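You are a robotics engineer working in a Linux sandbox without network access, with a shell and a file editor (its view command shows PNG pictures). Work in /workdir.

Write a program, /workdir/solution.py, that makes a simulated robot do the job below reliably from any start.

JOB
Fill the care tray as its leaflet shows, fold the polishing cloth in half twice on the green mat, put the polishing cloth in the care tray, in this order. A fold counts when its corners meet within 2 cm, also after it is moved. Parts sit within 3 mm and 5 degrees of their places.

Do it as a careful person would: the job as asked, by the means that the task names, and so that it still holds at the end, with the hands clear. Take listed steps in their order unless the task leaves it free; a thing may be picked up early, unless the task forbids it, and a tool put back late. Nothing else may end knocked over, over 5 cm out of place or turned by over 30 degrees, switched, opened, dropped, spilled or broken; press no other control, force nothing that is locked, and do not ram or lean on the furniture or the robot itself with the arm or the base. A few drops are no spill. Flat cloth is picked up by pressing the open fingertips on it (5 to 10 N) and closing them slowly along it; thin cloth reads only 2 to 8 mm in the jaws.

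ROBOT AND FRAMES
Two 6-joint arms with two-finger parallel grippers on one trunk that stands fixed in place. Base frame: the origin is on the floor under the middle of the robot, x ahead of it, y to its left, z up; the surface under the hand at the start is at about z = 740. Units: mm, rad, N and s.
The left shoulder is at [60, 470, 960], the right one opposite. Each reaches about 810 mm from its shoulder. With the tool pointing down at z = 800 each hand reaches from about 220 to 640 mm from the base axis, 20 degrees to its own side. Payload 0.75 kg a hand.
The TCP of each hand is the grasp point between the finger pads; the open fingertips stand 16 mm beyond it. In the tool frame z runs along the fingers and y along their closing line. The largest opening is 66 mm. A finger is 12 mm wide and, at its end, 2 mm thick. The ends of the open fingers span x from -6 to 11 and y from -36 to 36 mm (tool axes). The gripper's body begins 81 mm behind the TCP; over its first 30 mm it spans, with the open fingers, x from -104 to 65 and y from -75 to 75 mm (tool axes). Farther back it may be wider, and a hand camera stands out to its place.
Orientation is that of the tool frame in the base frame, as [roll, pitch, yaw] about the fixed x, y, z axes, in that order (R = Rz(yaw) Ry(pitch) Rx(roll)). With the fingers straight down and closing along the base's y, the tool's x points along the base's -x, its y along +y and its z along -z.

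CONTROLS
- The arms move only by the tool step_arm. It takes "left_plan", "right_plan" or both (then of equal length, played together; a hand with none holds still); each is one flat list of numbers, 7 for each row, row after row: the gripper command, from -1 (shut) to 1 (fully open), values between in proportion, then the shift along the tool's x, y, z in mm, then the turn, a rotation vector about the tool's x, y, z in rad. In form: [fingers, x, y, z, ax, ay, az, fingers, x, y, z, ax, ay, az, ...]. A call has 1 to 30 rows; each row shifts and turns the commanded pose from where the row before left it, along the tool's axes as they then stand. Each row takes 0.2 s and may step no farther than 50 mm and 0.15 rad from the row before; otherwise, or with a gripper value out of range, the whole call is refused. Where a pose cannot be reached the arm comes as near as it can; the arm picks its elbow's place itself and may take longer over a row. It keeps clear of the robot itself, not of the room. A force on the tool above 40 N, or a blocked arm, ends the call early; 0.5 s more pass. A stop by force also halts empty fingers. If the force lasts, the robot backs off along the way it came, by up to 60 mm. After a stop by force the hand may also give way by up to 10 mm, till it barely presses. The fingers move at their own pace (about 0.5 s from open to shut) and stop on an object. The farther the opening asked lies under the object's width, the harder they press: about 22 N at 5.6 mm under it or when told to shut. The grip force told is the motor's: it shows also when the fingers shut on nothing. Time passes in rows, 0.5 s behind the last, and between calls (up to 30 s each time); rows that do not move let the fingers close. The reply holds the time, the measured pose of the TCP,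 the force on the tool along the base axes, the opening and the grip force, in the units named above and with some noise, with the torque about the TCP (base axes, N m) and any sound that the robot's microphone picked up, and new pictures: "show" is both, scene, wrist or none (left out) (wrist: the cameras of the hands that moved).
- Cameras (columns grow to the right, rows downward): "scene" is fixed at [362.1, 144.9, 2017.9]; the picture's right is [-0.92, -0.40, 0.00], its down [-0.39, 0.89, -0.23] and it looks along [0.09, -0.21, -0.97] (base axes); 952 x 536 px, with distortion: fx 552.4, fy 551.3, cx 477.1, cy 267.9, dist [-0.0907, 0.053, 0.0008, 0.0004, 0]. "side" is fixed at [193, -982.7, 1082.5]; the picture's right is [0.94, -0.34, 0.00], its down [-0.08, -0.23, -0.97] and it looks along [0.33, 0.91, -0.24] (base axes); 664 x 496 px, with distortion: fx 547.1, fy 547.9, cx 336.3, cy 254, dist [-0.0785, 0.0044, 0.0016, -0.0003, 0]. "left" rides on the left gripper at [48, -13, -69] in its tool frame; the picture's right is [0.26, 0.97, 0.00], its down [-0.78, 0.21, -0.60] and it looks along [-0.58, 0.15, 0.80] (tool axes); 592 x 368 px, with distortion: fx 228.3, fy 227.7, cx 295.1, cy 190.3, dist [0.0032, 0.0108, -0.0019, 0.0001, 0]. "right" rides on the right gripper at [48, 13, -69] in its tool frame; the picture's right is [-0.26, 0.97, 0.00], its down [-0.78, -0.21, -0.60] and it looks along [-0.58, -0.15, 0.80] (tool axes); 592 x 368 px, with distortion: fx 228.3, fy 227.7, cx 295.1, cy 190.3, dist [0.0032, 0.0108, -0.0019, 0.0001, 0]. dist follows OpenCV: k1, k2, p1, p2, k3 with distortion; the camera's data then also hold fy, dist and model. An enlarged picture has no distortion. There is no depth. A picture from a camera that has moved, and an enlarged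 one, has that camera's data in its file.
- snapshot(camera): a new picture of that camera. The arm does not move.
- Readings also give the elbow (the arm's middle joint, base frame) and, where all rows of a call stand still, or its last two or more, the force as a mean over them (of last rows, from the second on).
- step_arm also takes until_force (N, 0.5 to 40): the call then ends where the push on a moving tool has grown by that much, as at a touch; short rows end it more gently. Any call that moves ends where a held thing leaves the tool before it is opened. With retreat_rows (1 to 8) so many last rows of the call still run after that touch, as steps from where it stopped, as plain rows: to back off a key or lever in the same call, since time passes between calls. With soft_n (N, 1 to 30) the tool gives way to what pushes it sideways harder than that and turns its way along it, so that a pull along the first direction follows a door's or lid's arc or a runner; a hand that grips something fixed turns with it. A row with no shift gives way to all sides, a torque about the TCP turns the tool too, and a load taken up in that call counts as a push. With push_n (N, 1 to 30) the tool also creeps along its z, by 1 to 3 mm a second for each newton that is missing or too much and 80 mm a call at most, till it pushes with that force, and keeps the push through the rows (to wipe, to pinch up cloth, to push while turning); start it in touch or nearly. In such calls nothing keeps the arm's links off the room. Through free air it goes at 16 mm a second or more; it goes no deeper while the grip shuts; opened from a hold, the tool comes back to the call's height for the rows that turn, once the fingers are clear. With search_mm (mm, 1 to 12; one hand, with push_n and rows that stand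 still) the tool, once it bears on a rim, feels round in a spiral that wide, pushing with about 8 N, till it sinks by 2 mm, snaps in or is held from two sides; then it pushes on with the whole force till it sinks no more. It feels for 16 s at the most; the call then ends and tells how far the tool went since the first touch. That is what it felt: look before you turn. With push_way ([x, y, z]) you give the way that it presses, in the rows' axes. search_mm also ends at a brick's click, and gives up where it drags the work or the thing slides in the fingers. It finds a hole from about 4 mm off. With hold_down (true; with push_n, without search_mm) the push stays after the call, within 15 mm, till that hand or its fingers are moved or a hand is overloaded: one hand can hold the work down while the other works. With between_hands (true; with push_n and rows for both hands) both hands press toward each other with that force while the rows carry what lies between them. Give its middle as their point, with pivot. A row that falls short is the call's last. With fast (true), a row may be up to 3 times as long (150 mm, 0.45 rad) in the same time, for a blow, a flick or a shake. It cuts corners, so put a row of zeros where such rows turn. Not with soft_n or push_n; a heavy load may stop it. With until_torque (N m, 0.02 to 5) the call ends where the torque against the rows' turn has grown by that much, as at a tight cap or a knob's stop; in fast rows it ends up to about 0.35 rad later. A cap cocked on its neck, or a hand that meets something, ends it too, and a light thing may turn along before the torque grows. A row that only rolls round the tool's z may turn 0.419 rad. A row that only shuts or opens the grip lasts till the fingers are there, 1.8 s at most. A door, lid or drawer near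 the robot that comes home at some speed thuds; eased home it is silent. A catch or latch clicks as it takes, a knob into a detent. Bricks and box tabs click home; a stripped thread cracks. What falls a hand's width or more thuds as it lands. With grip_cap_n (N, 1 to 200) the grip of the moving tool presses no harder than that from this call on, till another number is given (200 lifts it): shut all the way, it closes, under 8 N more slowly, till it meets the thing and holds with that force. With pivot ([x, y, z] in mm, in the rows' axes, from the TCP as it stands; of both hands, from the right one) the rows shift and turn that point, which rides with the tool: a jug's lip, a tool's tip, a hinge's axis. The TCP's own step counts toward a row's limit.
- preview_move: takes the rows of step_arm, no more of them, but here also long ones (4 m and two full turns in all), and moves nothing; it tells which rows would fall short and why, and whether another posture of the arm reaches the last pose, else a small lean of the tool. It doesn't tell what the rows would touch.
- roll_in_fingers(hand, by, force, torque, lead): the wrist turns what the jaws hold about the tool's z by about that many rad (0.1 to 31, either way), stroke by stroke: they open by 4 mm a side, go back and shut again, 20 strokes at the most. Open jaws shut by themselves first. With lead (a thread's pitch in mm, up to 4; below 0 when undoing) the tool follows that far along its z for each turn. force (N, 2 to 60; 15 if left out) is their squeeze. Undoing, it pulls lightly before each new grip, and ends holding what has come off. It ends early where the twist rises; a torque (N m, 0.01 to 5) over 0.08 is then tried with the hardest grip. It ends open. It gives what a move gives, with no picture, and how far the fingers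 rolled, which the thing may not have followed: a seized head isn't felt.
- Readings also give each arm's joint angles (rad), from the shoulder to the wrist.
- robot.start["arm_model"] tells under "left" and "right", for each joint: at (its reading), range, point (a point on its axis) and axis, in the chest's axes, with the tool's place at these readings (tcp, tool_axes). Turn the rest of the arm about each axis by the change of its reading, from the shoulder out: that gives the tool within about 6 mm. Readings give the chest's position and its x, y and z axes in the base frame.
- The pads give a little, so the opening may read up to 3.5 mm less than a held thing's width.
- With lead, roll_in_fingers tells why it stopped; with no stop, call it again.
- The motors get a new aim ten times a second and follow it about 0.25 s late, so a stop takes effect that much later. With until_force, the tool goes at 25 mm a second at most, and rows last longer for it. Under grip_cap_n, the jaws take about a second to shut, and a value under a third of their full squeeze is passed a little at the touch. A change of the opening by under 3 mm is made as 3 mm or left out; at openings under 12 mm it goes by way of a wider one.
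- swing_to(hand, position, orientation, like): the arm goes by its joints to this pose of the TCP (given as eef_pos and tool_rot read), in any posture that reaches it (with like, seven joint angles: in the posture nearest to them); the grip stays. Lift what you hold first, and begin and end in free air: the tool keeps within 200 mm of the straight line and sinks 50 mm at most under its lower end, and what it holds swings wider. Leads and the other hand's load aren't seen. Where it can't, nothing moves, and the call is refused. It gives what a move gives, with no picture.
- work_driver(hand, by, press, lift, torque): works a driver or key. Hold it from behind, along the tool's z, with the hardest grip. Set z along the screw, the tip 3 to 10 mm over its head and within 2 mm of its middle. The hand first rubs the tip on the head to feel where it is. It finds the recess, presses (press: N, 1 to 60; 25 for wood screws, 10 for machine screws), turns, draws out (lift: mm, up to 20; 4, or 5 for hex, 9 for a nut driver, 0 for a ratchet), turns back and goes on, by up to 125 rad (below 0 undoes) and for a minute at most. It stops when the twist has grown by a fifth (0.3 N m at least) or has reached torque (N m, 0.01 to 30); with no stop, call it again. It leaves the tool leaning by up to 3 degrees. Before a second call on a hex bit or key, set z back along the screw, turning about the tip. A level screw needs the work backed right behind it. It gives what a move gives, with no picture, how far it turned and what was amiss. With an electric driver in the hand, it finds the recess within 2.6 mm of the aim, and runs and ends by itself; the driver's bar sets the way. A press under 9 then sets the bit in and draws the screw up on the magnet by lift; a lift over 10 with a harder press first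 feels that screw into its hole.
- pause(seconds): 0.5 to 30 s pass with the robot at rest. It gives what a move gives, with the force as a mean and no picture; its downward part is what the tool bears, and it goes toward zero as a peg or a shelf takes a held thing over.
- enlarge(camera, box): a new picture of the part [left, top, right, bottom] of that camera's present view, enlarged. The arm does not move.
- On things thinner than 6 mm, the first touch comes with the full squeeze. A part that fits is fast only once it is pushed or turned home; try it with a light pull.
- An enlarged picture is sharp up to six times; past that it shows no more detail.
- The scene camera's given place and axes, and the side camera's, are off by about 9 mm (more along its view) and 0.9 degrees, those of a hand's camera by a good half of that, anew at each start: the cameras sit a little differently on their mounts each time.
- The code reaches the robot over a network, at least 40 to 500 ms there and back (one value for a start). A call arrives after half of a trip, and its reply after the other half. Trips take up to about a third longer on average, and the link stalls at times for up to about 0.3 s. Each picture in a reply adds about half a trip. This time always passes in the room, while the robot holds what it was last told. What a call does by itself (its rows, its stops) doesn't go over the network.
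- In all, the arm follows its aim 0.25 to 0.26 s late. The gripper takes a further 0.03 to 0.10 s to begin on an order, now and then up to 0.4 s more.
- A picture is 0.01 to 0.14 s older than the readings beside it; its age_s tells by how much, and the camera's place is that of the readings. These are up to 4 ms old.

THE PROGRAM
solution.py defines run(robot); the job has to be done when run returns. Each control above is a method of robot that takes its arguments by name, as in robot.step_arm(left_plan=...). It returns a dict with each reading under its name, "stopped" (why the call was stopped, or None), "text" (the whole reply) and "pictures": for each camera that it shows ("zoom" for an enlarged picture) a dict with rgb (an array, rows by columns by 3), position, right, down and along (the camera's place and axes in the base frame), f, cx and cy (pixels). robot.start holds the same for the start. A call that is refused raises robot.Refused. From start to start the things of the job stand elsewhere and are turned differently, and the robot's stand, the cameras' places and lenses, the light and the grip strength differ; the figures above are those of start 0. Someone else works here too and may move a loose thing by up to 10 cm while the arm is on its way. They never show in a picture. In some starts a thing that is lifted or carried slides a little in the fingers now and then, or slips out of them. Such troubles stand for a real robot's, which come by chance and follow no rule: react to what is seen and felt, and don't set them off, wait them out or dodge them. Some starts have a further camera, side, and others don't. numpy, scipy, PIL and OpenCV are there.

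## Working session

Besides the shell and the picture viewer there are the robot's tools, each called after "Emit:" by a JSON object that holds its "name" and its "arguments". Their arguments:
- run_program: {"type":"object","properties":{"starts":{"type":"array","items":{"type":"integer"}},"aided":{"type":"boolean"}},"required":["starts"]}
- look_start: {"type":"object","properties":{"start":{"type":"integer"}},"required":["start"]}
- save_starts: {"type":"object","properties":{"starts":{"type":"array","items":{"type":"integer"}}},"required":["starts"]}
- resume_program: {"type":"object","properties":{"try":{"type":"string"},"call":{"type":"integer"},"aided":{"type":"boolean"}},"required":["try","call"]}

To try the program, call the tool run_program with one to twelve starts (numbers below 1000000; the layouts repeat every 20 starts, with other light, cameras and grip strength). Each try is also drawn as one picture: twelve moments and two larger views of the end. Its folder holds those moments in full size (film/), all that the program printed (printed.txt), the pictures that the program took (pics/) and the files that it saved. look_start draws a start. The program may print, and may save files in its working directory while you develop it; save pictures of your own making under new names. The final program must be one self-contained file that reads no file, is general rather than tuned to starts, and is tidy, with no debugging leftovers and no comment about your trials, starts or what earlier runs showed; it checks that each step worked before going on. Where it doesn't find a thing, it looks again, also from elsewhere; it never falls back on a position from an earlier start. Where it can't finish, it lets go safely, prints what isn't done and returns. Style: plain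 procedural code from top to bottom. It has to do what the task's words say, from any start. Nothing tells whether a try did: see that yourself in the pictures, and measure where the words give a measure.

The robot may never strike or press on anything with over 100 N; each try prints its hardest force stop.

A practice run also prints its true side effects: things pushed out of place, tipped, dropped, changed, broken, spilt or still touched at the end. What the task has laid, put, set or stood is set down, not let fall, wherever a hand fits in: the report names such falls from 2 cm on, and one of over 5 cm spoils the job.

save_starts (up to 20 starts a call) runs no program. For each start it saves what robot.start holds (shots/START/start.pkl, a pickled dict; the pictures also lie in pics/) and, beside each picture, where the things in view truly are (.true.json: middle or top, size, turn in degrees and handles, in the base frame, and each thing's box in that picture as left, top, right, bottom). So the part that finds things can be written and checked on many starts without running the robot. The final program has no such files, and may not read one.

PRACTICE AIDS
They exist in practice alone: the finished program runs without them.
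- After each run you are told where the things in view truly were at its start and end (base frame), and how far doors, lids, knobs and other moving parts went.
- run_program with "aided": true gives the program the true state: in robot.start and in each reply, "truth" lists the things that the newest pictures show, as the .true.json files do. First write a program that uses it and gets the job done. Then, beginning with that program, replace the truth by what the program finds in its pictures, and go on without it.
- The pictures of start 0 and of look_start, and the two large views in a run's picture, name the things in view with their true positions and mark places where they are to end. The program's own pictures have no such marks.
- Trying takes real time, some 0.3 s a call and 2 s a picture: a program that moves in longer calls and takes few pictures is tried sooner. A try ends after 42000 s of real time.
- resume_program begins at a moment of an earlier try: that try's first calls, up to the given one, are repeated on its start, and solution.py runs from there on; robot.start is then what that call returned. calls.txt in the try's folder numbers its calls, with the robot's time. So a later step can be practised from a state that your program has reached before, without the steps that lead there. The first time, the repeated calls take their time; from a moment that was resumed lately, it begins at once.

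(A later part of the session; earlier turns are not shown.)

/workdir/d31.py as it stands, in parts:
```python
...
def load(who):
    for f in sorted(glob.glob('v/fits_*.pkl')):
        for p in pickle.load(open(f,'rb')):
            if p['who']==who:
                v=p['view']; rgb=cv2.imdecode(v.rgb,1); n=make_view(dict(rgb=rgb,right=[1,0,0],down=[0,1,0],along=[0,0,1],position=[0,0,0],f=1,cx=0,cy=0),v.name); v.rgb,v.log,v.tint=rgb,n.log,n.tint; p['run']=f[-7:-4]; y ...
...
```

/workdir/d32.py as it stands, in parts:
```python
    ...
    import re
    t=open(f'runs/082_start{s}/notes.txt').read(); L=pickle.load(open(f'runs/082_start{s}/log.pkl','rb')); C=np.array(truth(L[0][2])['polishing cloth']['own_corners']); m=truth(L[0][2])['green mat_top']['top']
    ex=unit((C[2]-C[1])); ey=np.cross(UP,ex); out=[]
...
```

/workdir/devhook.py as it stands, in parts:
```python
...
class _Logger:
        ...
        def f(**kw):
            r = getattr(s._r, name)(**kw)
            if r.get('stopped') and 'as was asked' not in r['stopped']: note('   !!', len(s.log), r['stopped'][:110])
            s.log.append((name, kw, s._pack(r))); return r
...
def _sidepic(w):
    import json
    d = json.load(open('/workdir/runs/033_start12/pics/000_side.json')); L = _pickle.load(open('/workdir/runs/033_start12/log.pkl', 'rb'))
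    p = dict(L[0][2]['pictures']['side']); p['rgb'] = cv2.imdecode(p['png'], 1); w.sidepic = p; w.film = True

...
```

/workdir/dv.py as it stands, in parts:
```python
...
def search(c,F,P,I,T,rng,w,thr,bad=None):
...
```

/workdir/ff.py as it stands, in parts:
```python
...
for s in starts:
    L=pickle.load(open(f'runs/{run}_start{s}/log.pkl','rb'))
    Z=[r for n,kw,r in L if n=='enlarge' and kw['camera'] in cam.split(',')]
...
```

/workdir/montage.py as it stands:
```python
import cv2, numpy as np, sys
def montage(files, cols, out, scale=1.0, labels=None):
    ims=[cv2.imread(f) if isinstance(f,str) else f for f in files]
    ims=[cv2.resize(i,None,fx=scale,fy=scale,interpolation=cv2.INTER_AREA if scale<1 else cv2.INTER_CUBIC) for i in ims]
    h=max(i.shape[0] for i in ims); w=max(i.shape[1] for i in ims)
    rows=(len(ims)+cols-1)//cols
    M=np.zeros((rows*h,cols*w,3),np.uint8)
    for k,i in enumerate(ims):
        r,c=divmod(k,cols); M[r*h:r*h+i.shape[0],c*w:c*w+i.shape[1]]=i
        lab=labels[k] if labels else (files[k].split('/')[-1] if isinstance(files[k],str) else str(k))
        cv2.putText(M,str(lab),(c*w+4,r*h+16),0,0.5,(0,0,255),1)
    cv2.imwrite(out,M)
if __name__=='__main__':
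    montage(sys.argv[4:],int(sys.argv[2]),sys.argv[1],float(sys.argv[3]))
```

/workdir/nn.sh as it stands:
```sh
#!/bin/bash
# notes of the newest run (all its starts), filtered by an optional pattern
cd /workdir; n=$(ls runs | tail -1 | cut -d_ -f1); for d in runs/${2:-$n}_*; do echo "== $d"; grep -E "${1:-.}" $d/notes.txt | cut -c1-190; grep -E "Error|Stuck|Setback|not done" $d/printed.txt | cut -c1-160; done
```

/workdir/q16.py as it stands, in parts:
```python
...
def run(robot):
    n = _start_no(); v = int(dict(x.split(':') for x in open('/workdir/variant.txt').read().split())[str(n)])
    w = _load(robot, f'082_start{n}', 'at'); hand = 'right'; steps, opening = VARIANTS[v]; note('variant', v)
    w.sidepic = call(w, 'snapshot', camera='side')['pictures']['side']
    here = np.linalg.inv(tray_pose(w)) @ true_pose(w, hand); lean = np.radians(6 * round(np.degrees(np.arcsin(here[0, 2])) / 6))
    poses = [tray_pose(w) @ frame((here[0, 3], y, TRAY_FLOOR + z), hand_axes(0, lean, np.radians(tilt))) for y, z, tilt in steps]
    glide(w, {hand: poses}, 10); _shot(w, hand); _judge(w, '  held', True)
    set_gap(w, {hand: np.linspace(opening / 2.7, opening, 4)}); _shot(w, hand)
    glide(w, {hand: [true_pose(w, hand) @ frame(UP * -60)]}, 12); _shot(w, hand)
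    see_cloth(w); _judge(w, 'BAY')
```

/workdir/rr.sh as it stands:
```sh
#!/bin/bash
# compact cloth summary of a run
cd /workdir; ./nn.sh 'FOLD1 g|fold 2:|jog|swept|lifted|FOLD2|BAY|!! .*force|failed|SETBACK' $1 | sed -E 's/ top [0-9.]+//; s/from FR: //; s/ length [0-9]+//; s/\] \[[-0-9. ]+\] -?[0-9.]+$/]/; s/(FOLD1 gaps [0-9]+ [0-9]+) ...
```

```bash
cd /workdir && cat > d34.py <<'EOF'
import sys,pickle,cv2,re,numpy as np
from montage import montage
# d34.py run starts step cols : last scene zoom before that checkpoint, with true corners
run,starts,step=sys.argv[1],sys.argv[2].split(','),sys.argv[3]; ims=[]
for s in starts:
    d=f'runs/{run}_start{s}'; L=pickle.load(open(d+'/log.pkl','rb')); T=open(d+'/notes.txt').read()
    first=int(re.search(r'first call (\d+)',T)[1]) if 'first call' in T else 0
    m=re.search(rf'checkpoint {step} after call (\d+)',T); n=int(m[1])-first if m else len(L)-1
    r=[r for k,kw,r in L[:n+1] if k=='enlarge' and kw['camera']=='scene'][-1]; p=r['pictures']['zoom']; im=cv2.imdecode(p['png'],1)
    hsv=cv2.cvtColor(im,cv2.COLOR_BGR2HSV); ys,xs=np.nonzero(cv2.morphologyEx(((hsv[...,0]>20)&(hsv[...,0]<35)&(hsv[...,1]>110)).astype(np.uint8),cv2.MORPH_OPEN,np.ones((9,9))))
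    cx,cy=int(np.median(xs)),int(np.median(ys)); h=int(p['f']*105/1275); im=cv2.getRectSubPix(im,(2*h,2*h),(cx,cy)); im=cv2.resize(im,(360,360),interpolation=cv2.INTER_AREA)
    g=im.astype(np.float32); g=np.clip((g-g[180,180].mean())*2+150,0,255).astype(np.uint8); cv2.putText(g,'s'+s,(30,16),0,.55,(255,255,255),2); ims.append(g)
montage(ims,int(sys.argv[4]),'v/a.png')
EOF
python3 d34.py 082 163,167,168,170,171,173,175,179 step10 4
```

```text
(no output)
```

View /workdir/v/a.png

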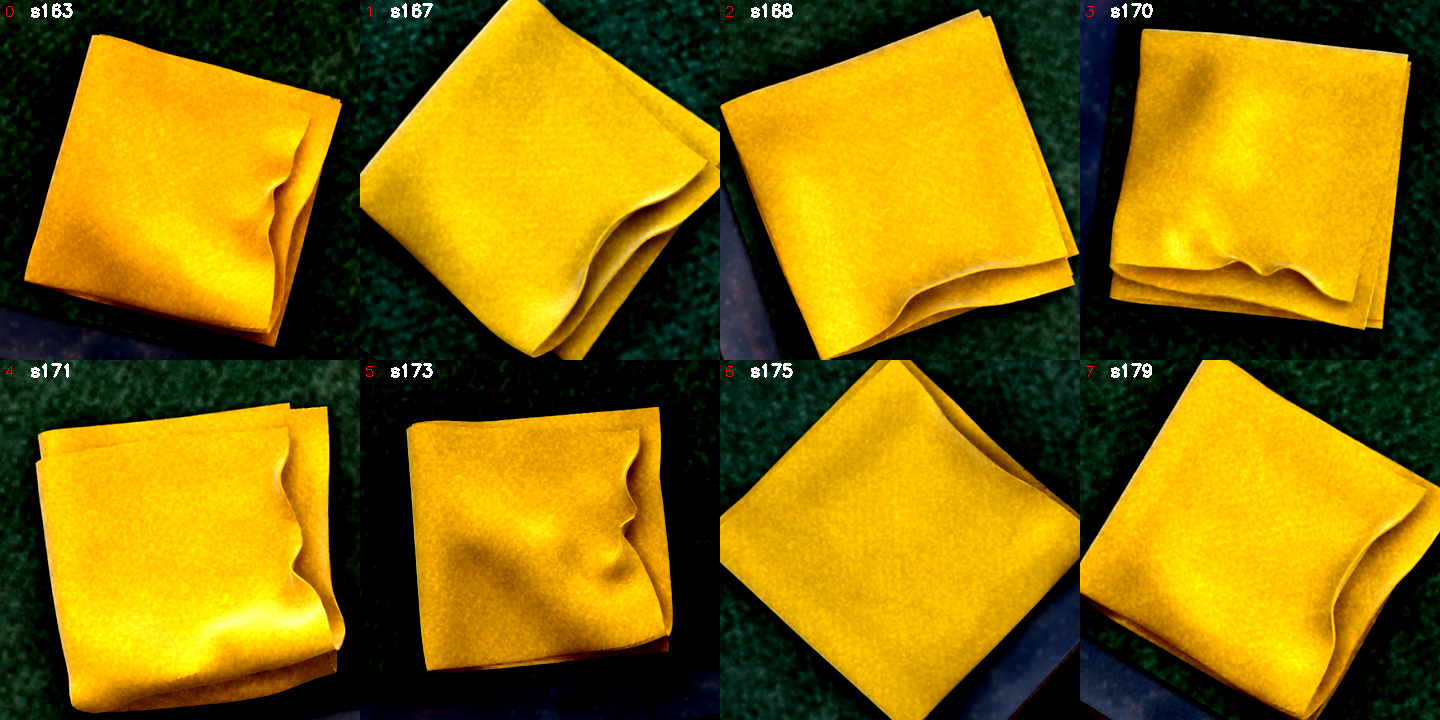

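```bash
cd /workdir && cat q15.py; ./nn.sh . 079 | tail -22; ./nn.sh . 080 | tail -22; ./rr.sh 076 | cut -c1-330; grep -H checkpoint runs/076_*/notes.txt | sed 's/runs.//; s/.notes.txt:checkpoint//; s/after call//' | tr '\n' ' '
```

```text
def brush(w, z, along=0, gap=3.0):
    edge, inward = w.lower_edge
    edge = edge + along * np.cross(inward, UP)
    for lean in np.radians([0, 6, 12, 18, 24, 30, 38]):
        axes = hand_axes(bearing(inward) - np.pi / 2, lean)
        poses = [frame(edge + inward * a + UP * h, axes) for a, h in ((62, 30), (55, z + 3), (35, z), (-12, z), (-16, 40))]
        if can_follow(w, 'right', poses, 10): break
    w.arms['right'].gap = gap
    travel(w, 'right', poses[0])
    glide(w, {'right': poses[1:3]}, 6); note('  at', ((true_pose(w, 'right') - poses[2])[:3, 3]).round(1))
    glide(w, {'right': poses[3:4]}, 6); note('  at', ((true_pose(w, 'right') - poses[3])[:3, 3]).round(1))
    glide(w, {'right': poses[4:]}, 8)
def run(robot):
    w = _load(robot, f'076_start{_start_no()}', 'fold2')
    see_cloth(w); _judge(w, 'FOLD2')
    for z, along in ((13, 0), (9, 0), (9, 40)):
        brush(w, z, along); see_cloth(w); _judge(w, f'FOLD2 brushed {z} {along}')
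    stow_cloth(w)
FOLD2 brushed 13 0 worst 20 from FR: NR [2, -1, -2] NL [-14, -3, 10] FL [-7, -9, 3] top 761.0
  at [ 0.2 -1.6 -1.3]
  at [ 0.1  0.2 -1.1]
   cloth [[-162, 14], [-165, -129], [-24, -135], [-19, 14]] area 218
FOLD2 brushed 9 0 worst 26 from FR: NR [2, -1, -2] NL [-13, -21, 6] FL [-6, -24, 0] top 760.0
  at [-5.  -0.9 -3.6]
  at [-0.2 -2.2 -0.3]
   cloth [[-162, 13], [-165, -131], [-25, -138], [-19, 15]] area 219
FOLD2 brushed 9 40 worst 30 from FR: NR [2, 1, -2] NL [-13, -24, 5] FL [-7, -26, 0] top 759.0
   cloth [[-162, 13], [-165, -131], [-25, -138], [-19, 15]] area 219
FOLD2 worst 30 from FR: NR [2, 1, -2] NL [-13, -24, 5] FL [-7, -26, 0] top 759.0
carry: lean 0.0 overhang 17.0
   land right [-2.1  0.6]
   felt [-23.2  41.9] [1.9 2.9] 13.6
   jog 1.6 [ 0.1 35.4] [1.3 6. ] 0.6
   swept [25.7 40.8] [0.8 5.5] 16.0
   shut 11.5 24
   lifted 11.5 24
   over 6.8
   cloth [[-15, -250], [-15, -398], [110, -402], [128, -249]] area 210
BAY worst 32 from FR: NR [2, 3, -1] NL [-10, -21, 2] FL [-11, -26, 0] top 766.0
   hull in bay [[-71.0, 58.0], [-71.0, -92.0], [57.0, -97.0], [72.0, 58.0]]
  at [-3.8 -1.4 -0.3]
  at [-0.4 -0.2  1.6]
   cloth [[-166, 68], [-167, -74], [-25, -74], [-25, 69]] area 211
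FOLD2 brushed 9 0 worst 19 from FR: NR [-1, -3, -2] NL [-6, 8, 13] FL [-10, -5, 2] top 759.0
  at [0.6 2.9 2.5]
  at [-0.4  0.3 -0.2]
   cloth [[-167, 68], [-167, -74], [-25, -74], [-25, 69]] area 212
FOLD2 brushed 9 40 worst 16 from FR: NR [-1, -3, -2] NL [-6, 5, 11] FL [-10, -5, 2] top 758.0
   cloth [[-166, 68], [-167, -73], [-25, -74], [-26, 69]] area 212
FOLD2 worst 16 from FR: NR [-1, -3, -2] NL [-6, 5, 11] FL [-10, -5, 2] top 758.0
carry: lean 0.0 overhang -1.7
   land right [-0.8  2.1]
   felt [-7.4 44.1] [3.6 4.6] 11.7
   jog 3.0 [-1.4 37.8] [1.6 6.9] 12.5
   !! 33 stopped in row 16 (right hand): the held thing left the tool; the commanded pose is now the measured one
   swept [21.8 36. ] [5.2 9.5] 1.9
   shut 6.8 19
   lifted 6.8 20
   over 6.8
   cloth [[-25, -240], [-17, -375], [122, -373], [117, -232]] area 204
BAY worst 18 from FR: NR [-2, 0, -1] NL [-1, 9, 14] FL [-6, 1, 6] top 770.0
   hull in bay [[-80.0, 69.0], [-66.0, -74.0], [68.0, -67.0], [62.0, 77.0]]

076_start120 FOLD1 gaps 4 2 fold 2: right lean 24 tilt 0 pull 0  jog 1.1 [-1. 37.4]  swept [25.7 39.7]  lifted 4.6 28
      FOLD2 worst 17 NR [1,0,-2] NL [-5,3,14] FL [-2,-3,4]  jog 3.2 [ 2.2 39.8]  swept [17. 30.9]  lifted 4.2 8
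      BAY worst 12 NR [-1,1,-2] NL [4,-7,5] FL [4,-9,1]
076_start121 FOLD1 gaps 2 2 fold 2: left lean 0 tilt 36 pull 30  jog 1.5 [-3.7 35.3]  swept [28.6 42.1]  lifted 2.7 27 FOLD1 gaps 10 7
      FOLD2 worst 27 NR [-2,-7,-1] NL [-10,-4,16] FL [-5,-26,1]  jog 3.3 [ 0.6 37.3]  swept [20.8 32.6]  lifted 4.9 26
      BAY worst 28 NR [-5,-3,-2] NL [2,-12,5] FL [1,-28,1]
076_start122 FOLD1 gaps 1 2 fold 2: left lean 0 tilt 12 pull 60  jog 1.7 [ 6. 43.3]  swept [21.7 35.5]  lifted 4.7 27 FOLD1 gaps 2 2
      FOLD2 worst 15 NR [-1,0,-2] NL [-8,4,11] FL [-7,-1,5]  jog 3.1 [ 0. 38.1]  swept [26.8 39.1]  lifted 3.6 27
      BAY worst 8 NR [-3,0,-2] NL [-3,-4,5] FL [-3,-6,2]
076_start123 FOLD1 gaps 2 4 fold 2: left lean 0 tilt 6 pull 30  jog 1.5 [ 4.5 42.6]  swept [27.4 40.7]  lifted 4.0 34 FOLD1 gaps 3 5
      FOLD2 worst 16 NR [-1,-4,-1] NL [-2,6,9] FL [-5,-10,7]  jog 1.8 [-0.5 38.2]  swept [26.3 38.8]  lifted 3.6 33
      BAY worst 15 NR [-3,1,-2] NL [5,6,5] FL [-2,-7,3]
076_start125 FOLD1 gaps 23 5 fold 2: left lean 0 tilt 12 pull 60  jog 1.7 [ 0.2 39. ]  swept [27.1 41.6]  lifted 4.1 23 FOLD1 gaps 23 4
      FOLD2 worst 46 NR [-1,3,-2] NL [-37,16,23] FL [-9,-5,6]  jog 2.9 [ 0.3 38.8]  swept [25.4 39.6]  lifted 4.0 23
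      BAY worst 29 NR [-1,7,-2] NL [-23,8,16] FL [-4,0,4]
076_start126 FOLD1 gaps 5 5 fold 2: left lean 0 tilt 24 pull 30  jog 1.5 [-2.4 36.1]  swept [22.1 35.4]  lifted 3.7 24 FOLD1 gaps 15 3
      FOLD2 worst 23 NR [2,-1,-2] NL [-15,-2,13] FL [-7,-9,3]  jog 2.7 [-2. 36.7]  swept [28.3 42.5]  lifted 3.7 24
      BAY worst 14 NR [1,2,-2] NL [-5,-6,6] FL [-3,-11,2]
076_start127 FOLD1 gaps 2 2 fold 2: left lean 0 tilt 18 pull 0  jog 1.6 [ 0.4 38.6]  swept [21.7 35.4]  lifted 7.3 14
      FOLD2 worst 22 NR [-1,-3,-2] NL [-21,2,5] FL [-14,-13,5]  jog 2.8 [ 2.1 39.8]  swept [16. 30.7]  lifted 3.7 33
      BAY worst 22 NR [-15,-16,0] NL [-9,-9,7] FL [-11,-17,2]
076_start129 FOLD1 gaps 2 2 fold 2: left lean 0 tilt 18 pull 60  jog 1.7 [ 1.5 40.1]  swept [21.5 35. ]  lifted 4.2 33 FOLD1 gaps 1 2
      FOLD2 worst 14 NR [0,-1,-2] NL [-8,-8,7] FL [-7,-12,2]  jog 2.4 [-1.2 37.5]  swept [25.4 37.4]  lifted 3.5 33
      BAY worst 11 NR [-1,2,-2] NL [-5,-5,3] FL [-5,-8,1]
076_start130 FOLD1 gaps 2 2 fold 2: left lean 0 tilt 0 pull 60  jog 1.3 [-0.3 38. ]  swept [22.8 35.7]  lifted 4.3 33 FOLD1 gaps 3 3
      FOLD2 worst 19 NR [-1,-3,-1] NL [-15,3,11] FL [-14,-3,4]  jog 2.4 [-3.4 35.7]  swept [28. 41.6]  lifted 6.5 12
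      BAY worst 17 NR [-4,-2,-1] NL [-12,2,12] FL [-12,-2,8]
076_start133 FOLD1 gaps 3 2 fold 2: left lean 0 tilt 18 pull 90  jog 1.6 [-1.9 36.7]  swept [19.6 32.3]  lifted 4.6 31 FOLD1 gaps 1 2
      FOLD2 worst 9 NR [-1,-2,-1] NL [-5,-2,7] FL [-2,-7,4]  jog 2.3 [-0.9 37.3]  swept [23.2 35.8]  lifted 3.7 31
      BAY worst 9 NR [-2,3,-2] NL [3,1,4] FL [4,-2,2]
076_start136 FOLD1 gaps 2 2 fold 2: left lean 0 tilt 12 pull 60  jog 1.9 [ 0.9 38.7]  swept [27.8 41.5]  lifted 4.7 29 FOLD1 gaps 31 4
      FOLD2 worst 21 NR [-1,-3,-2] NL [-6,9,15] FL [-10,-5,2]  jog 2.9 [ 2.2 40.6]  swept [24.2 36.2]  lifted 3.6 29
      BAY worst 16 NR [-1,3,-2] NL [2,9,12] FL [-2,0,2]
076_start138  raise Stuck(f"the {hand} fingertips could not be made out") <run_path>.Stuck: the right fingertips could not be made out 
076_start120 survey  48 076_start120 fold1  72 076_start120 fold2  87 076_start121 survey  50 076_start121 fold1  83 076_start121 fold2  100 076_start122 survey  50 076_start122 fold1  68 076_start122 fold2  88 076_start123 survey  50 076_start123 fold1  71 076_start123 fold2  89 076_start125 survey  50 076_start125 fold1  71 076_start125 fold2  89 076_start126 survey  50 076_start126 fold1  73 076_start126 fold2  97 076_start127 survey  50 076_start127 fold1  75 076_start127 fold2  90 076_start129 survey  50 076_start129 fold1  70 076_start129 fold2  87 076_start130 survey  50 076_start130 fold1  71 076_start130 fold2  94 076_start133 survey  50 076_start133 fold1  71 076_start133 fold2  92 076_start136 survey  50 076_start136 fold1  68 076_start136 fold2  85 grep: runs/076_start138/notes.txt: No such file or directory
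```

```bash
cd /workdir && diff <(sed -n '/^def rocked/,/^def release/p' old_s6_078.txt) <(sed -n '/^def rocked/,/^def release/p' s6_cloth.py); diff <(sed -n '/^def rocked/,/^def release/p' runs/076_start120/solution.py 2>/dev/null) <(sed -n '/^def rocked/,/^def release/p' s6_cloth.py) | head -30; ls runs/076_start120; for r in 075 076 082; do for d in runs/${r}_*; do grep -A8 'fold 2:' $d/notes.txt 2>/dev/null | grep -E 'land|felt|jog|swept|lifted' | tr '\n' ' ' | sed -E 's/ +/ /g'; grep FOLD2 $d/notes.txt 2>/dev/null| head -1 | sed -E 's/.*(NR.*) top.*/\1/'; done; done
```

```text
29c29
< def scoop(w, hand, edge, inward, axes, layers, opening):
---
> def scoop(w, hand, points, edge, inward, axes, layers, opening):
34c34,36
<     land(w, hand, scoop_pose(edge, inward, axes, layers, opening), opening)
---
>     hover(w, hand, scoop_pose(edge, inward, axes, layers, opening), opening)
>     check_unmoved(w, points)
>     land(w, hand, scoop_pose(edge, inward, axes, layers, opening))
48c50,51
<     shut_on_cloth(w, hand)
---
>     if not shut_on_cloth(w, hand, 14):
>         raise Setback(f"the {hand} hand did not get the cloth")
29c29
< def scoop(w, hand, edge, inward, axes, layers, opening):
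---
> def scoop(w, hand, points, edge, inward, axes, layers, opening):
34c34,36
<     land(w, hand, scoop_pose(edge, inward, axes, layers, opening), opening)
---
>     hover(w, hand, scoop_pose(edge, inward, axes, layers, opening), opening)
>     check_unmoved(w, points)
>     land(w, hand, scoop_pose(edge, inward, axes, layers, opening))
48c50,51
<     shut_on_cloth(w, hand)
---
>     if not shut_on_cloth(w, hand, 14):
>         raise Setback(f"the {hand} hand did not get the cloth")
calls.txt
ckpt_fold1.pkl
ckpt_fold2.pkl
ckpt_survey.pkl
film
film.png
log.pkl
notes.txt
pics
printed.txt
solution.py
 land right [-2.9 3.1] land right [ 2.5 -1.4] felt [-7.6 46. ] [7.4 6.4] 6.7 jog 2.1 [ 3.3 42.5] [4.3 8.9] 5.3 swept [29.9 43.2] [5. 9.2] 7.6 lifted 3.8 33 NR [1, -2, -2] NL [-6, 2, 7] FL [-4, -5, 4]
 land left [-1.9 -3. ] land left [2.8 1.6] felt [-10.9 42.8] [3.9 2.9] 4.0 jog 2.0 [-3.8 34.9] [0.9 6. ] 8.7 swept [34.3 48.1] [4. 6.6] 1.5 NR [-4, -12, -1] NL [-6, -3, 16] FL [-6, -25, 0]
 land left [ 0.4 -1.6] felt [-6.8 46.3] [3.3 2.5] 4.9 jog 1.4 [ 3.7 41.9] [1.2 6.7] 12.0 swept [27. 39.6] [1.2 4.7] 18.6 lifted 4.6 33 NR [-6, -9, -1] NL [-13, -1, 8] FL [-11, -16, 3]
 land left [-0.2 -1.1] felt [-7.9 45.7] [3.1 2.2] 6.7 jog 1.8 [-0.8 38.8] [0.3 6.2] 13.3 swept [34.1 46.8] [0.8 4.7] 19.7 lifted 7.7 24 NR [-3, -10, -1] NL [-8, 1, 8] FL [-12, -21, 3]
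 land left [-3.1 -2. ] felt [-6.1 46.4] [2.5 2.3] 8.2 jog 1.5 [ 7.3 45.5] [0.9 6.7] 10.6 swept [30.9 44.2] [1.2 4.9] 17.1 lifted 4.5 26 NR [-8, -11, -1] NL [-16, -5, 11] FL [-17, -21, 6]
 land left [-0.7 -1.7] felt [-7. 46.] [4.3 3.7] 12.9 jog 1.7 [ 4.3 43.2] [1.9 7.5] 12.6 swept [25.4 38.7] [2.4 6.3] 19.1 lifted 2.9 33 NR [0, -3, -2] NL [-21, -7, 11] FL [-16, -23, 7]
 land left [-2.1 -2.5] land left [2.6 2.1] felt [-10.9 42.2] [3.5 2.2] 6.1 jog 1.4 [ 3.1 41.7] [0.8 6.9] 13.3 swept [24.7 37.5] [0.7 4.2] 17.9 lifted 4.4 33 NR [-2, -3, 0] NL [-12, -1, 13] FL [-12, -12, 4]
 land left [-1.1 -0.5] felt [-6.8 45.8] [3. 2.] 15.6 jog 1.7 [ 0.5 39.2] [0.3 5.5] 11.3 swept [31.5 43.7] [3.5 5.2] 0.1 lifted 3.4 33 NR [-6, -13, -1] NL [-8, 1, 18] FL [-10, -22, 6]
 land left [ 0.1 -0.3] felt [-8. 44.7] [3.8 3. ] 15.5 jog 1.8 [ 0.9 40. ] [1.2 6.5] 8.6 swept [29.4 42.2] [3.4 5.9] 1.7 lifted 7.9 20 NR [-5, -11, -1] NL [-8, 1, 8] FL [-14, -18, 5]
 land left [-1.8 -2.3] land left [2.3 2.7] land left [-1.7 0.3] felt [-8.2 45.6] [4.3 3.3] 3.4 jog 2.4 [ 4.6 43.2] [0.9 6.5] 14.5 swept [25.7 38.1] [3.5 6.2] 1.6 NR [-4, -9, -1] NL [-20, 6, 9] FL [-13, -10, 8]
 land left [-0.7 -1.5] felt [-6.7 46.3] [3. 2.4] 10.0 jog 1.2 [ 3. 41.7] [1.2 6.7] 11.0 swept [24.2 38.1] [1.4 5. ] 18.2 lifted 5.0 33 NR [1, -1, -2] NL [-16, -4, 11] FL [-15, -9, 6]
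 land left [-2.9 -0.2] felt [-8.6 44.5] [3. 2.1] 10.8 jog 1.4 [ 2.1 41.1] [0.7 6.3] 13.1 swept [25.4 38.2] [0.8 4.3] 19.3 lifted 6.1 18 NR [0, -2, -2] NL [-10, 1, 9] FL [-9, -3, 4]
 land right [-1.8 -1.2] felt [-12. 40.5] [7.9 6.5] 11.5 jog 1.1 [-1. 37.4] [ 5.5 10.9] 5.5 swept [25.7 39.7] [5.6 9. ] 7.0 lifted 4.6 28 NR [1, 0, -2] NL [-5, 3, 14] FL [-2, -3, 4]
 land left [-1.8 0.4] felt [-10.2 41.4] [3.6 2.6] 8.4 jog 1.5 [-3.7 35.3] [1.2 6.3] 10.1 swept [28.6 42.1] [1.6 5.7] 2.1 lifted 2.7 27 NR [-2, -7, -1] NL [-10, -4, 16] FL [-5, -26, 1]
 land left [0.3 2.2] land left [-0.3 -1. ] felt [-8.4 43.4] [3.9 3. ] 8.4 jog 1.7 [ 6. 43.3] [1.4 7.2] 5.0 swept [21.7 35.5] [1.3 5.4] 19.5 lifted 4.7 27 NR [-1, 0, -2] NL [-8, 4, 11] FL [-7, -1, 5]
 land left [ 0.1 -0.4] felt [-9.8 42.1] [2.8 1.9] 7.7 jog 1.5 [ 4.5 42.6] [0.4 6.4] 17.2 swept [27.4 40.7] [0.9 4.7] 11.9 lifted 4.0 34 NR [-1, -4, -1] NL [-2, 6, 9] FL [-5, -10, 7]
 land left [-0.3 -1.5] felt [-8.5 42.5] [2.7 2.1] 12.8 jog 1.7 [ 0.2 39. ] [0.4 6. ] 8.7 swept [27.1 41.6] [0.8 5.3] 11.0 lifted 4.1 23 NR [-1, 3, -2] NL [-37, 16, 23] FL [-9, -5, 6]
 land left [-3.5 -4.7] land left [4.7 3.3] land left [-1.7 -0.1] felt [-10. 41.5] [3.2 2.5] 11.5 jog 1.5 [-2.4 36.1] [0.9 6.2] 9.2 swept [22.1 35.4] [1.3 5.2] 19.6 NR [2, -1, -2] NL [-15, -2, 13] FL [-7, -9, 3]
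 land left [ 0.1 -1.8] felt [-8.2 42.9] [3.4 2.8] 13.4 jog 1.6 [ 0.4 38.6] [1.3 6.8] 11.5 swept [21.7 35.4] [1.6 5.7] 18.3 lifted 7.3 14 NR [-1, -3, -2] NL [-21, 2, 5] FL [-14, -13, 5]
 land left [-0.3 -1.3] felt [-8.7 42.5] [2.8 2.1] 8.5 jog 1.7 [ 1.5 40.1] [0.4 6.2] 10.2 swept [21.5 35. ] [0.8 4.9] 19.6 lifted 4.2 33 NR [0, -1, -2] NL [-8, -8, 7] FL [-7, -12, 2]
 land left [-3.1 -3. ] land left [3.4 4.4] land left [-1.2 -1.2] felt [-8.8 42.7] [3.3 2.6] 9.0 jog 1.3 [-0.3 38. ] [1.4 7.2] 11.0 swept [22.8 35.7] [1.4 4.8] 18.7 lifted 4.3 33 NR [-1, -3, -1] NL [-15, 3, 11] FL [-14, -3, 4]
 land left [-1. -3.1] land left [0.9 0.6] felt [-10.7 40.6] [3.4 2.5] 6.5 jog 1.6 [-1.9 36.7] [0.9 6.8] 13.4 swept [19.6 32.3] [1.3 5. ] 1.0 NR [-1, -2, -1] NL [-5, -2, 7] FL [-2, -7, 4]
 land left [-1.7 -1.3] felt [-8.6 43.2] [3.6 2.8] 14.2 jog 1.9 [ 0.9 38.7] [0.9 6.5] 11.4 swept [27.8 41.5] [1.4 5.9] 8.3 lifted 4.7 29 NR [-1, -3, -2] NL [-6, 9, 15] FL [-10, -5, 2]
 land left [-1.7 -0.8] felt [-9. 42.] [3. 2.2] 12.2 jog 1.6 [ 0.1 38.4] [0.6 6.1] 11.9 swept [23.2 36.3] [3.1 5.5] 1.2 lifted 9.1 20 NR [-2, -2, -1] NL [28, 156, -2] FL [-9, 8, 5]
 land left [-0.7 0.1] felt [-9.8 41.5] [2.4 1.6] 11.7 jog 1.0 [ 3. 41.4] [0.6 6.4] 9.6 swept [23.3 36.2] [0.4 3.6] 16.0 lifted 3.4 8 NR [0, -6, -2] NL [-13, 8, 3] FL [-3, -7, 3]
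 land left [-4. -2.4] land left [4.2 3.3] land left [1.2 0.7] felt [-11.3 40.5] [4.2 3.1] 8.1 jog 1.0 [ 0.1 37.5] [2.1 7.6] 0.5 swept [23.7 37.1] [1.8 5.2] 16.5 NR [0, -3, -2] NL [-20, 3, 12] FL [-19, -9, 5]
 land left [-0.2 -0.8] felt [-9.1 42.1] [3.2 2.2] 10.0 jog 2.1 [ 2.4 40.1] [0.1 6. ] 16.5 swept [22.1 34.5] [1. 5.] 19.3 lifted 4.2 33 NR [-6, -9, -1] NL [-6, 1, 8] FL [-8, -14, 6]
 land left [-1.7 -1.1] felt [-8.7 42.7] [4.3 3.7] 10.2 jog 1.4 [-9. 31.] [2.3 7.4] 9.9 swept [25.9 39.1] [2.4 6.3] 18.4 lifted 3.4 21 NR [0, -5, -2] NL [-17, 7, 9] FL [-9, -7, 8]
 land left [-2.8 -2.1] felt [-7.1 44.7] [2.6 2. ] 9.6 jog 1.4 [ 0. 38.2] [0.7 6.2] 7.4 swept [24.1 38. ] [0.9 4.8] 20.9 lifted 3.3 26 NR [-24, -13, 1] NL [-14, 4, 13] FL [-6, -19, 8]
 land left [-0.3 -0.1] felt [-9.9 41.7] [4. 3.1] 8.8 jog 1.6 [ 0.1 38. ] [1.6 7.3] 8.8 swept [19.8 32.9] [1.9 5.6] 1.8 lifted 3.1 32 NR [0, -5, -2] NL [-15, 0, 10] FL [-2, -12, 7]
 land left [-1.7 -2.3] land left [2.6 3.7] land left [-1.3 -0.9] felt [-7.8 44.1] [2.5 2. ] 14.3 jog 1.4 [ 1.1 39.5] [0.6 6.1] 11.4 swept [25.4 38.7] [0.6 4.3] 16.9 NR [-1, -2, -2] NL [-6, 2, 9] FL [-5, -4, 4]
 land left [-2.6 -4.4] land left [0.6 3. ] land left [ 0.2 -1. ] felt [-9.4 42.2] [3.2 2.5] 10.2 jog 1.6 [-3.1 35.6] [0.9 6.4] 12.6 swept [24.6 37.8] [1.3 5.2] 14.1 NR [-1, -4, -2] NL [-8, 6, 12] FL [-4, -10, 5]
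```

```bash
cd /workdir && grep -n "INSET\|inset\|half - \|size / 2" old_s6_078.txt | head; cat q14.py; ls -d runs/07[78]*; cat runs/078*/notes.txt | cut -c1-150; python3 - <<'EOF'
import pickle,glob
for d in glob.glob('/workdir/runs/07[78]*'):
    L=pickle.load(open(d+'/log.pkl','rb')); print(d,[(i,kw.get('camera')) for i,(n,kw,r) in enumerate(L) if r['pictures'] and n!='start'])
EOF
grep -B1 -A6 -E "land (left|right)" runs/082_start171/notes.txt | head -16; grep -H HANG runs/07[56]*/notes.txt runs/082*/notes.txt | sed 's/runs.//; s/.notes.txt: *HANG near, far//' | tr '\n' ' '
```

```text
165:        poses = [mat_pose(w) @ frame(offset + (x, side * (half - ease), z), turn([0, -np.radians(tilt), 0]) @ hand_axes(
178:    grips = {hand: frame(middles[hand] - side * PINCH_INSET * across, hand_axes(bearing(-side * across))) for hand, side in SIDE.items()}
185:            ways = {hand: first_way(w, hand, grips[hand], size / 2 - PINCH_INSET + 5, offset) for hand in HANDS}
def run(robot):
    w = _load(robot, '076_start125', 'survey')
    for hand in HANDS: w.arms[hand].gap = 0.0
    def show(tag):
        for hand in HANDS:
            look(w, hand, carry(true_pose(w, hand), [(x, y, z) for x in (-40, 60) for y in (-70, 70) for z in (-15, 0)]))
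        note(tag, np.linalg.norm((true_pose(w, 'left') - true_pose(w, 'right'))[:3, 3]).round(1), [w.reading[h + '_finger_gap'] for h in HANDS]); _hang(w)
    P = {hand: shifted(true_pose(w, hand), UP * 153 + [0, SIDE[hand] * 16, 0]) for hand in HANDS}
    def go(lean, spread): glide(w, {hand: [shifted(P[hand], [0, SIDE[hand] * spread, 0]) @ frame(0, turn([0, -np.radians(lean), 0]))] for hand in HANDS}, 15)
    glide(w, {hand: [shifted(true_pose(w, hand), UP * 90), P[hand]] for hand in HANDS}, 15); show('hang')
    go(12, 0); show('lean 12')
    go(24, 0); show('lean 24')
    go(0, 0); show('back')
    go(0, 6); show('spread')
    go(0, 0); show('back')
runs/077_start125
runs/078_start125
hang 243.5 [2.3, 2.1]
   HANG near, far [116, 132, 134, 132]
lean 12 246.4 [2.2, 2.1]
   HANG near, far [120, 133, 132, 128]
lean 24 247.1 [2.2, 2.0]
   HANG near, far [124, 132, 128, 125]
back 247.1 [2.2, 2.1]
   HANG near, far [117, 133, 134, 132]
spread 250.3 [2.2, 2.0]
   HANG near, far [117, 133, 132, 131]
back 249.0 [2.2, 2.0]
   HANG near, far [117, 132, 134, 133]
/workdir/runs/078_start125 [(2, 'left'), (3, 'right'), (4, 'scene'), (6, 'left'), (7, 'right'), (8, 'scene'), (10, 'left'), (11, 'right'), (12, 'scene'), (14, 'left'), (15, 'right'), (16, 'scene'), (18, 'left'), (19, 'right'), (20, 'scene'), (22, 'left'), (23, 'right'), (24, 'scene')]
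/workdir/runs/077_start125 [(1, 'left'), (2, 'right'), (3, 'scene'), (5, 'left'), (6, 'right'), (7, 'scene'), (9, 'left'), (10, 'right'), (11, 'scene'), (13, 'left'), (14, 'right'), (15, 'scene')]
   outside 0
   land left [ 0.6 -0.4]
   shut 2.0 33
   land right [-0.8 -4.9]
   land right [0.3 1.8]
   !! 285 stopped in row 12 (right hand): the held thing left the tool; the commanded pose is now the measured one
   weak 2.6 7.2
   shut 2.3 27
   hang 259.6 [2.0, 33.3, 2.3, 27.1]
   HANG near, far [131, 129, 114, 128]
   cloth [[-162, 152], [-159, -132], [-25, -136], [-20, 153]] area 415
--
   outside 0
   land left [-2.8 -2.1]
   felt [-7.1 44.7] [2.6 2. ] 9.6
   jog 1.4 [ 0.  38.2] [0.7 6.2] 7.4
075_start100 [136, 134, 134, 133] 075_start101 [134, 132, 133, 131] 075_start102 [134, 131, 135, 133] 075_start103 [133, 132, 135, 134] 075_start106 [132, 131, 134, 133] 075_start107 [134, 131, 135, 133] 075_start108 [133, 131, 131, 130] 075_start109 [134, 130, 134, 132] 075_start110 [133, 131, 134, 133] 075_start111 [134, 131, 134, 133] 075_start113 [133, 132, 134, 131] 075_start115 [133, 131, 135, 133] 076_start120 [135, 133, 135, 133] 076_start121 [134, 131, 135, 134] 076_start122 [133, 131, 133, 132] 076_start123 [133, 130, 135, 133] 076_start125 [117, 133, 134, 132] 076_start126 [131, 130, 134, 132] 076_start127 [133, 131, 134, 132] 076_start129 [134, 132, 133, 131] 076_start130 [133, 131, 133, 131] 076_start133 [134, 131, 135, 133] 076_start136 [133, 130, 134, 132] 082_start161 [134, 132, 134, 133] 082_start163 [131, 130, 135, 132] 082_start167 [133, 133, 135, 133] 082_start168 [134, 132, 133, 132] 082_start170 [133, 132, 134, 133] 082_start171 [131, 129, 114, 128] 082_start173 [134, 132, 134, 132] 082_start175 [133, 130, 134, 132] 082_start179 [132, 131, 134, 132] 
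```

```bash
cd /workdir && grep -n "PINCH_INSET" runs/076_start120/solution.py | head -2; cat runs/077*/notes.txt | cut -c1-120; python3 - <<'EOF'
import pickle,cv2
from montage import montage
ims=[]
for d,idx in (('077_start125',(1,2,5,6)),('078_start125',(2,3))):
    L=pickle.load(open(f'/workdir/runs/{d}/log.pkl','rb'))
    for i in idx:
        im=cv2.imdecode(L[i][2]['pictures']['zoom']['png'],1); ims.append(cv2.resize(im,(620,386)))
montage(ims,2,'v/a.png')
EOF
```

```text
36:PINCH_INSET = 22.0                          # how far inside its side edges the flat cloth is pinched
1615:    grips = {hand: frame(middles[hand] - side * PINCH_INSET * across, hand_axes(bearing(-side * across))) for hand, side in SIDE.items()}
pinched [[302, 146, 743], [295, -143, 743], [548, -148, 743], [552, 139, 743]] hull [[302, 146], [295, -143], [548, -148
l: p[426.7 106.  746.6] F[-0.4 -0.9  1.4] gap 2.3 22.7 r: p[ 423.2 -110.5  745.8] F[-0.2 -0.1  4.3] gap 2.1 22.5
up [[305, 146, 744], [295, -143, 743], [543, -149, 743], [551, 138, 743]] hull [[295, -143], [543, -149], [551, 138], [3
l: p[426.1 106.9 769.9] F[ 0.6 -0.1 -1.5] gap 2.2 23.1 r: p[ 421.  -113.   766.3] F[ 2.6  0.8 -1.2] gap 2.1 23.0
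up [[324, 148, 749], [314, -141, 743], [525, -149, 743], [532, 140, 743]] hull [[314, -141], [525, -149], [532, 140], [3
l: p[427.7 104.  811.3] F[ 0.6 -1.  -2.8] gap 2.2 23.3 r: p[ 421.5 -112.2  807. ] F[ 0.2  1.1 -2.2] gap 2.1 23.8
up [[386, 147, 775], [420, -135, 744], [424, -143, 747], [452, 141, 755]] hull [[386, 147], [424, -143], [424, -143], [4
l: p[427.  104.5 882.3] F[ 0.5 -0.6 -2.4] gap 2.2 23.4 r: p[ 421.5 -112.3  877.5] F[ 0.6  1.1 -2.6] gap 2.1 22.5
```

View /workdir/v/a.png

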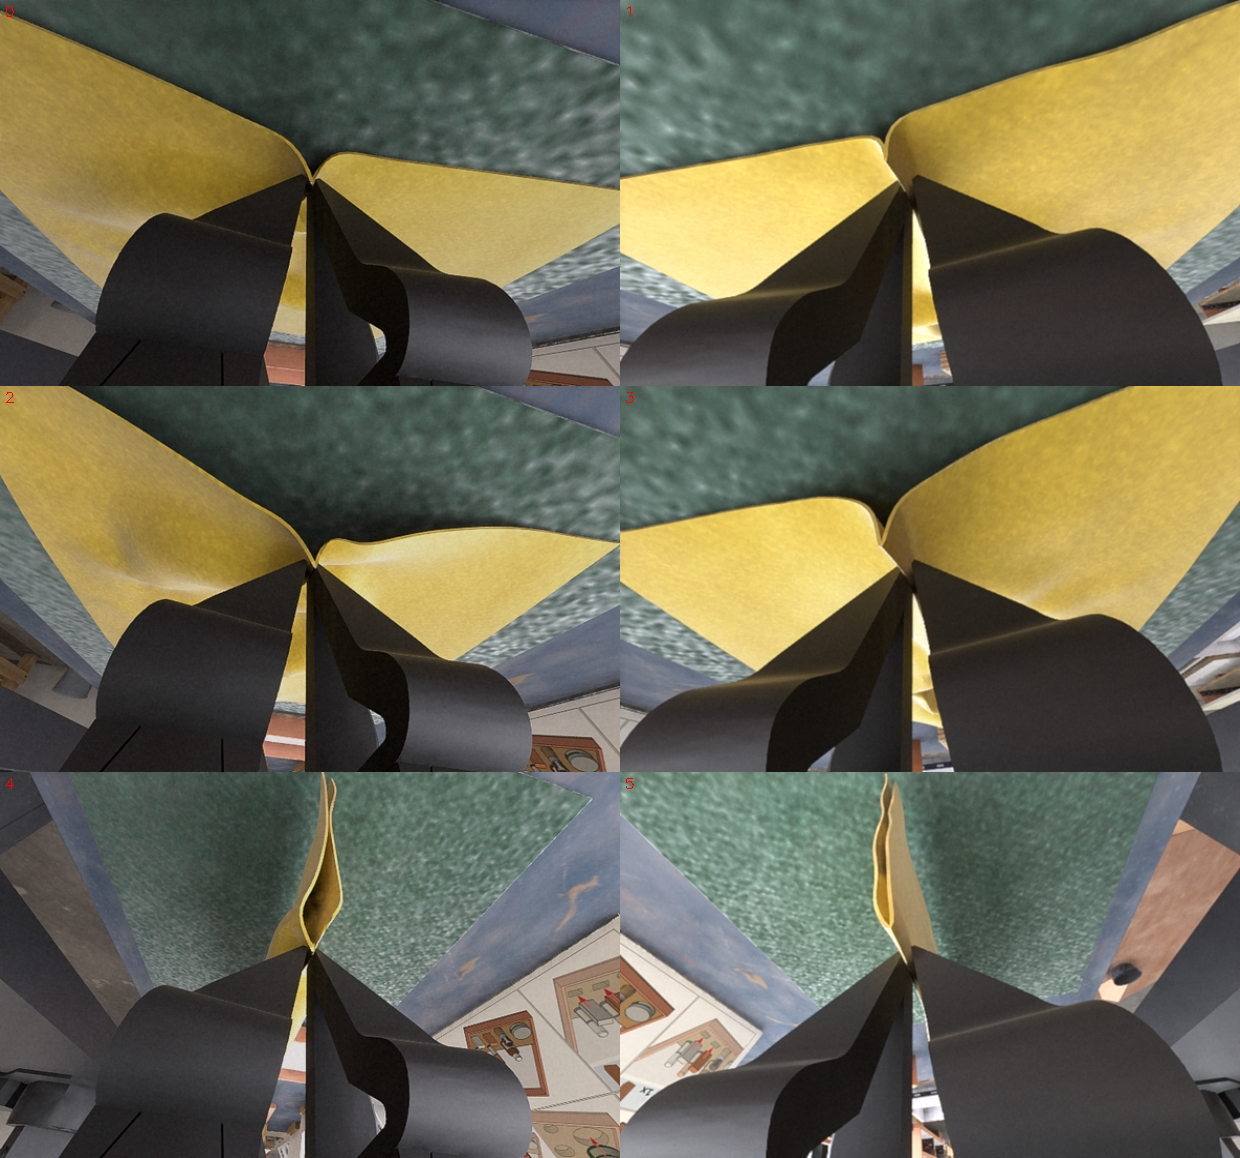

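```bash
cd /workdir && cat > d35.py <<'EOF'
import pickle,glob,sys,numpy as np,re
from scipy.spatial.transform import Rotation as R
np.set_printoptions(precision=1,suppress=True,linewidth=200)
def tip(r,h): M=R.from_euler('xyz',r[h+'_tool_rot']).as_matrix(); return np.array(r[h+'_eef_pos'])+M@[3.8,0,16],M
for run in sys.argv[1:]:
  for d in sorted(glob.glob(f'runs/{run}_*')):
    try: L=pickle.load(open(d+'/log.pkl','rb')); hang=re.search(r'HANG near, far (.*)',open(d+'/notes.txt').read())[1]
    except Exception: continue
    out=[]
    for i,(n,kw,r) in enumerate(L):
        if n=='step_arm' and kw.get('push_n')==9.0 and len(out)<2:
            h='left' if 'left_plan' in kw else 'right'; s=1 if h=='left' else -1
            p0,M=tip(L[i-1][2],h); f=lambda k:((tip(L[k][2],h)[0]-p0)*[1,s,1])
            out.append(f"{h[0]} lean{np.degrees(np.arccos(-M[2,2])):.0f} {f(i)} {f(i+1)} g{L[i][2][h+'_finger_gap']:.0f} F{L[i][2][h+'_force'][2]:.0f}")
    print(d[5:].replace('_start',' '),' | '.join(out),hang)
EOF
python3 d35.py 076 082
```

```text
076 120 l lean35 [-1.7 -2.2 -0.2] [-1.2 -2.6 -0.2] g13 F3 | r lean17 [ 0.1 -1.6 -0.3] [ 0.1 -1.6 -0.1] g14 F10 [135, 133, 135, 133]
076 121 l lean20 [-1.9 -2.1 -0.2] [-2.7 -0.  -0.1] g14 F12 | r lean20 [-3.6 -1.8 -0.2] [-4.2 -0.7 -0. ] g13 F13 [134, 131, 135, 134]
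076 122 l lean16 [-2.7 -3.5 -0.3] [-2.6 -2.5  0.1] g12 F10 | r lean17 [-1.3 -1.4 -0.8] [-1.5 -0.1 -0.5] g14 F8 [133, 131, 133, 132]
076 123 l lean19 [ 0.2 -1.5 -0.1] [ 1.1 -1.8 -0.1] g13 F4 | r lean22 [ 2.4 -0.5 -0. ] [-1.3  1.7  0.1] g12 F11 [133, 130, 135, 133]
076 125 l lean17 [-2.1 -1.4  0.1] [-1.  -1.6  0. ] g13 F3 | r lean15 [-4.3 -0.8 -0.3] [-3.4 -1.7 -0.3] g12 F3 [117, 133, 134, 132]
076 126 l lean17 [-0.  -1.5 -0.3] [-2.4  0.2  0.1] g12 F12 | r lean17 [ 1.  -2.  -0.1] [ 0.3 -0.4  0. ] g12 F10 [131, 130, 134, 132]
076 127 l lean13 [-1.6 -1.6  0.1] [0.4 0.3 0. ] g13 F13 | r lean13 [-0.8 -2.1 -0.2] [-0.4 -0.6  0. ] g14 F12 [133, 131, 134, 132]
076 129 l lean18 [-1.5 -2.2 -0.2] [-3. -1.  0.] g14 F9 | r lean17 [-1.1 -0.9 -0.4] [-1.2 -1.   0.2] g14 F13 [134, 132, 133, 131]
076 130 l lean14 [-0.3 -0.8 -0.2] [-2.   0.8  0.1] g14 F11 | r lean18 [-3.9 -1.3 -1.2] [-3.9  0.8 -1. ] g14 F9 [133, 131, 133, 131]
076 133 l lean12 [-2.3 -2.7  0. ] [-2.9 -0.9  0. ] g13 F9 | r lean16 [-0.9 -1.5 -0.1] [-1.8 -0.3  0.3] g13 F12 [134, 131, 135, 133]
076 136 l lean16 [-3.4 -2.1 -0.2] [-4.3 -1.  -0. ] g14 F8 | r lean17 [ 0.1 -2.1 -0.5] [-0.6 -0.3 -0.1] g14 F8 [133, 130, 134, 132]
082 161 l lean20 [-2.9 -2.1  0.1] [-1.8 -0.8 -0.1] g13 F9 | r lean20 [-1.8 -2.2 -0.3] [-2.1 -1.7 -0.1] g12 F9 [134, 132, 134, 133]
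082 163 l lean19 [ 0.2 -1.3 -0.7] [-1.3 -0.9 -0.2] g12 F12 | r lean22 [-1.4 -1.8 -0.4] [-2.6 -0.1  0. ] g12 F10 [131, 130, 135, 132]
082 167 l lean13 [ 1.1 -1.6 -0.3] [ 2.5 -2.4 -0.1] g13 F4 | r lean13 [-1.9 -2.9 -0.3] [-0.7 -1.7  0. ] g13 F13 [133, 133, 135, 133]
082 168 l lean17 [-0.7 -2.7 -0.1] [ 0.1 -3.3  0.2] g14 F6 | r lean22 [-2.6 -0.3  0.1] [-1.1  0.1 -0.2] g16 F2 [134, 132, 133, 132]
082 170 l lean14 [-2.  -1.8  0.1] [-1.7 -1.9 -0. ] g13 F3 | r lean18 [-1.7 -3.1 -0.1] [-2.5 -1.3  0.2] g14 F8 [133, 132, 134, 133]
082 171 l lean16 [ 0.2 -1.3 -0.3] [-1.6  1.2 -0.2] g13 F14 | r lean14 [-0.4 -2.6  0.2] [ 0.7 -3.2  0.2] g12 F6 [131, 129, 114, 128]
082 173 l lean13 [-1.  -2.4 -0.6] [-1.8 -1.  -0.3] g13 F11 | r lean16 [-1.5 -1.3 -1.1] [-2.1 -1.2 -0.9] g13 F10 [134, 132, 134, 132]
082 175 l lean15 [ 1.3 -0.8 -1.1] [-0.7  0.6 -0.6] g13 F13 | r lean21 [-4.7 -0.2 -0.2] [-5. -0.  0.] g13 F11 [133, 130, 134, 132]
082 179 l lean15 [-2.2 -1.4 -0.2] [-1.4 -1.6  0.1] g13 F4 | r lean16 [-2.9 -1.  -0.2] [-2.6  0.7 -0.1] g14 F12 [132, 131, 134, 132]
```

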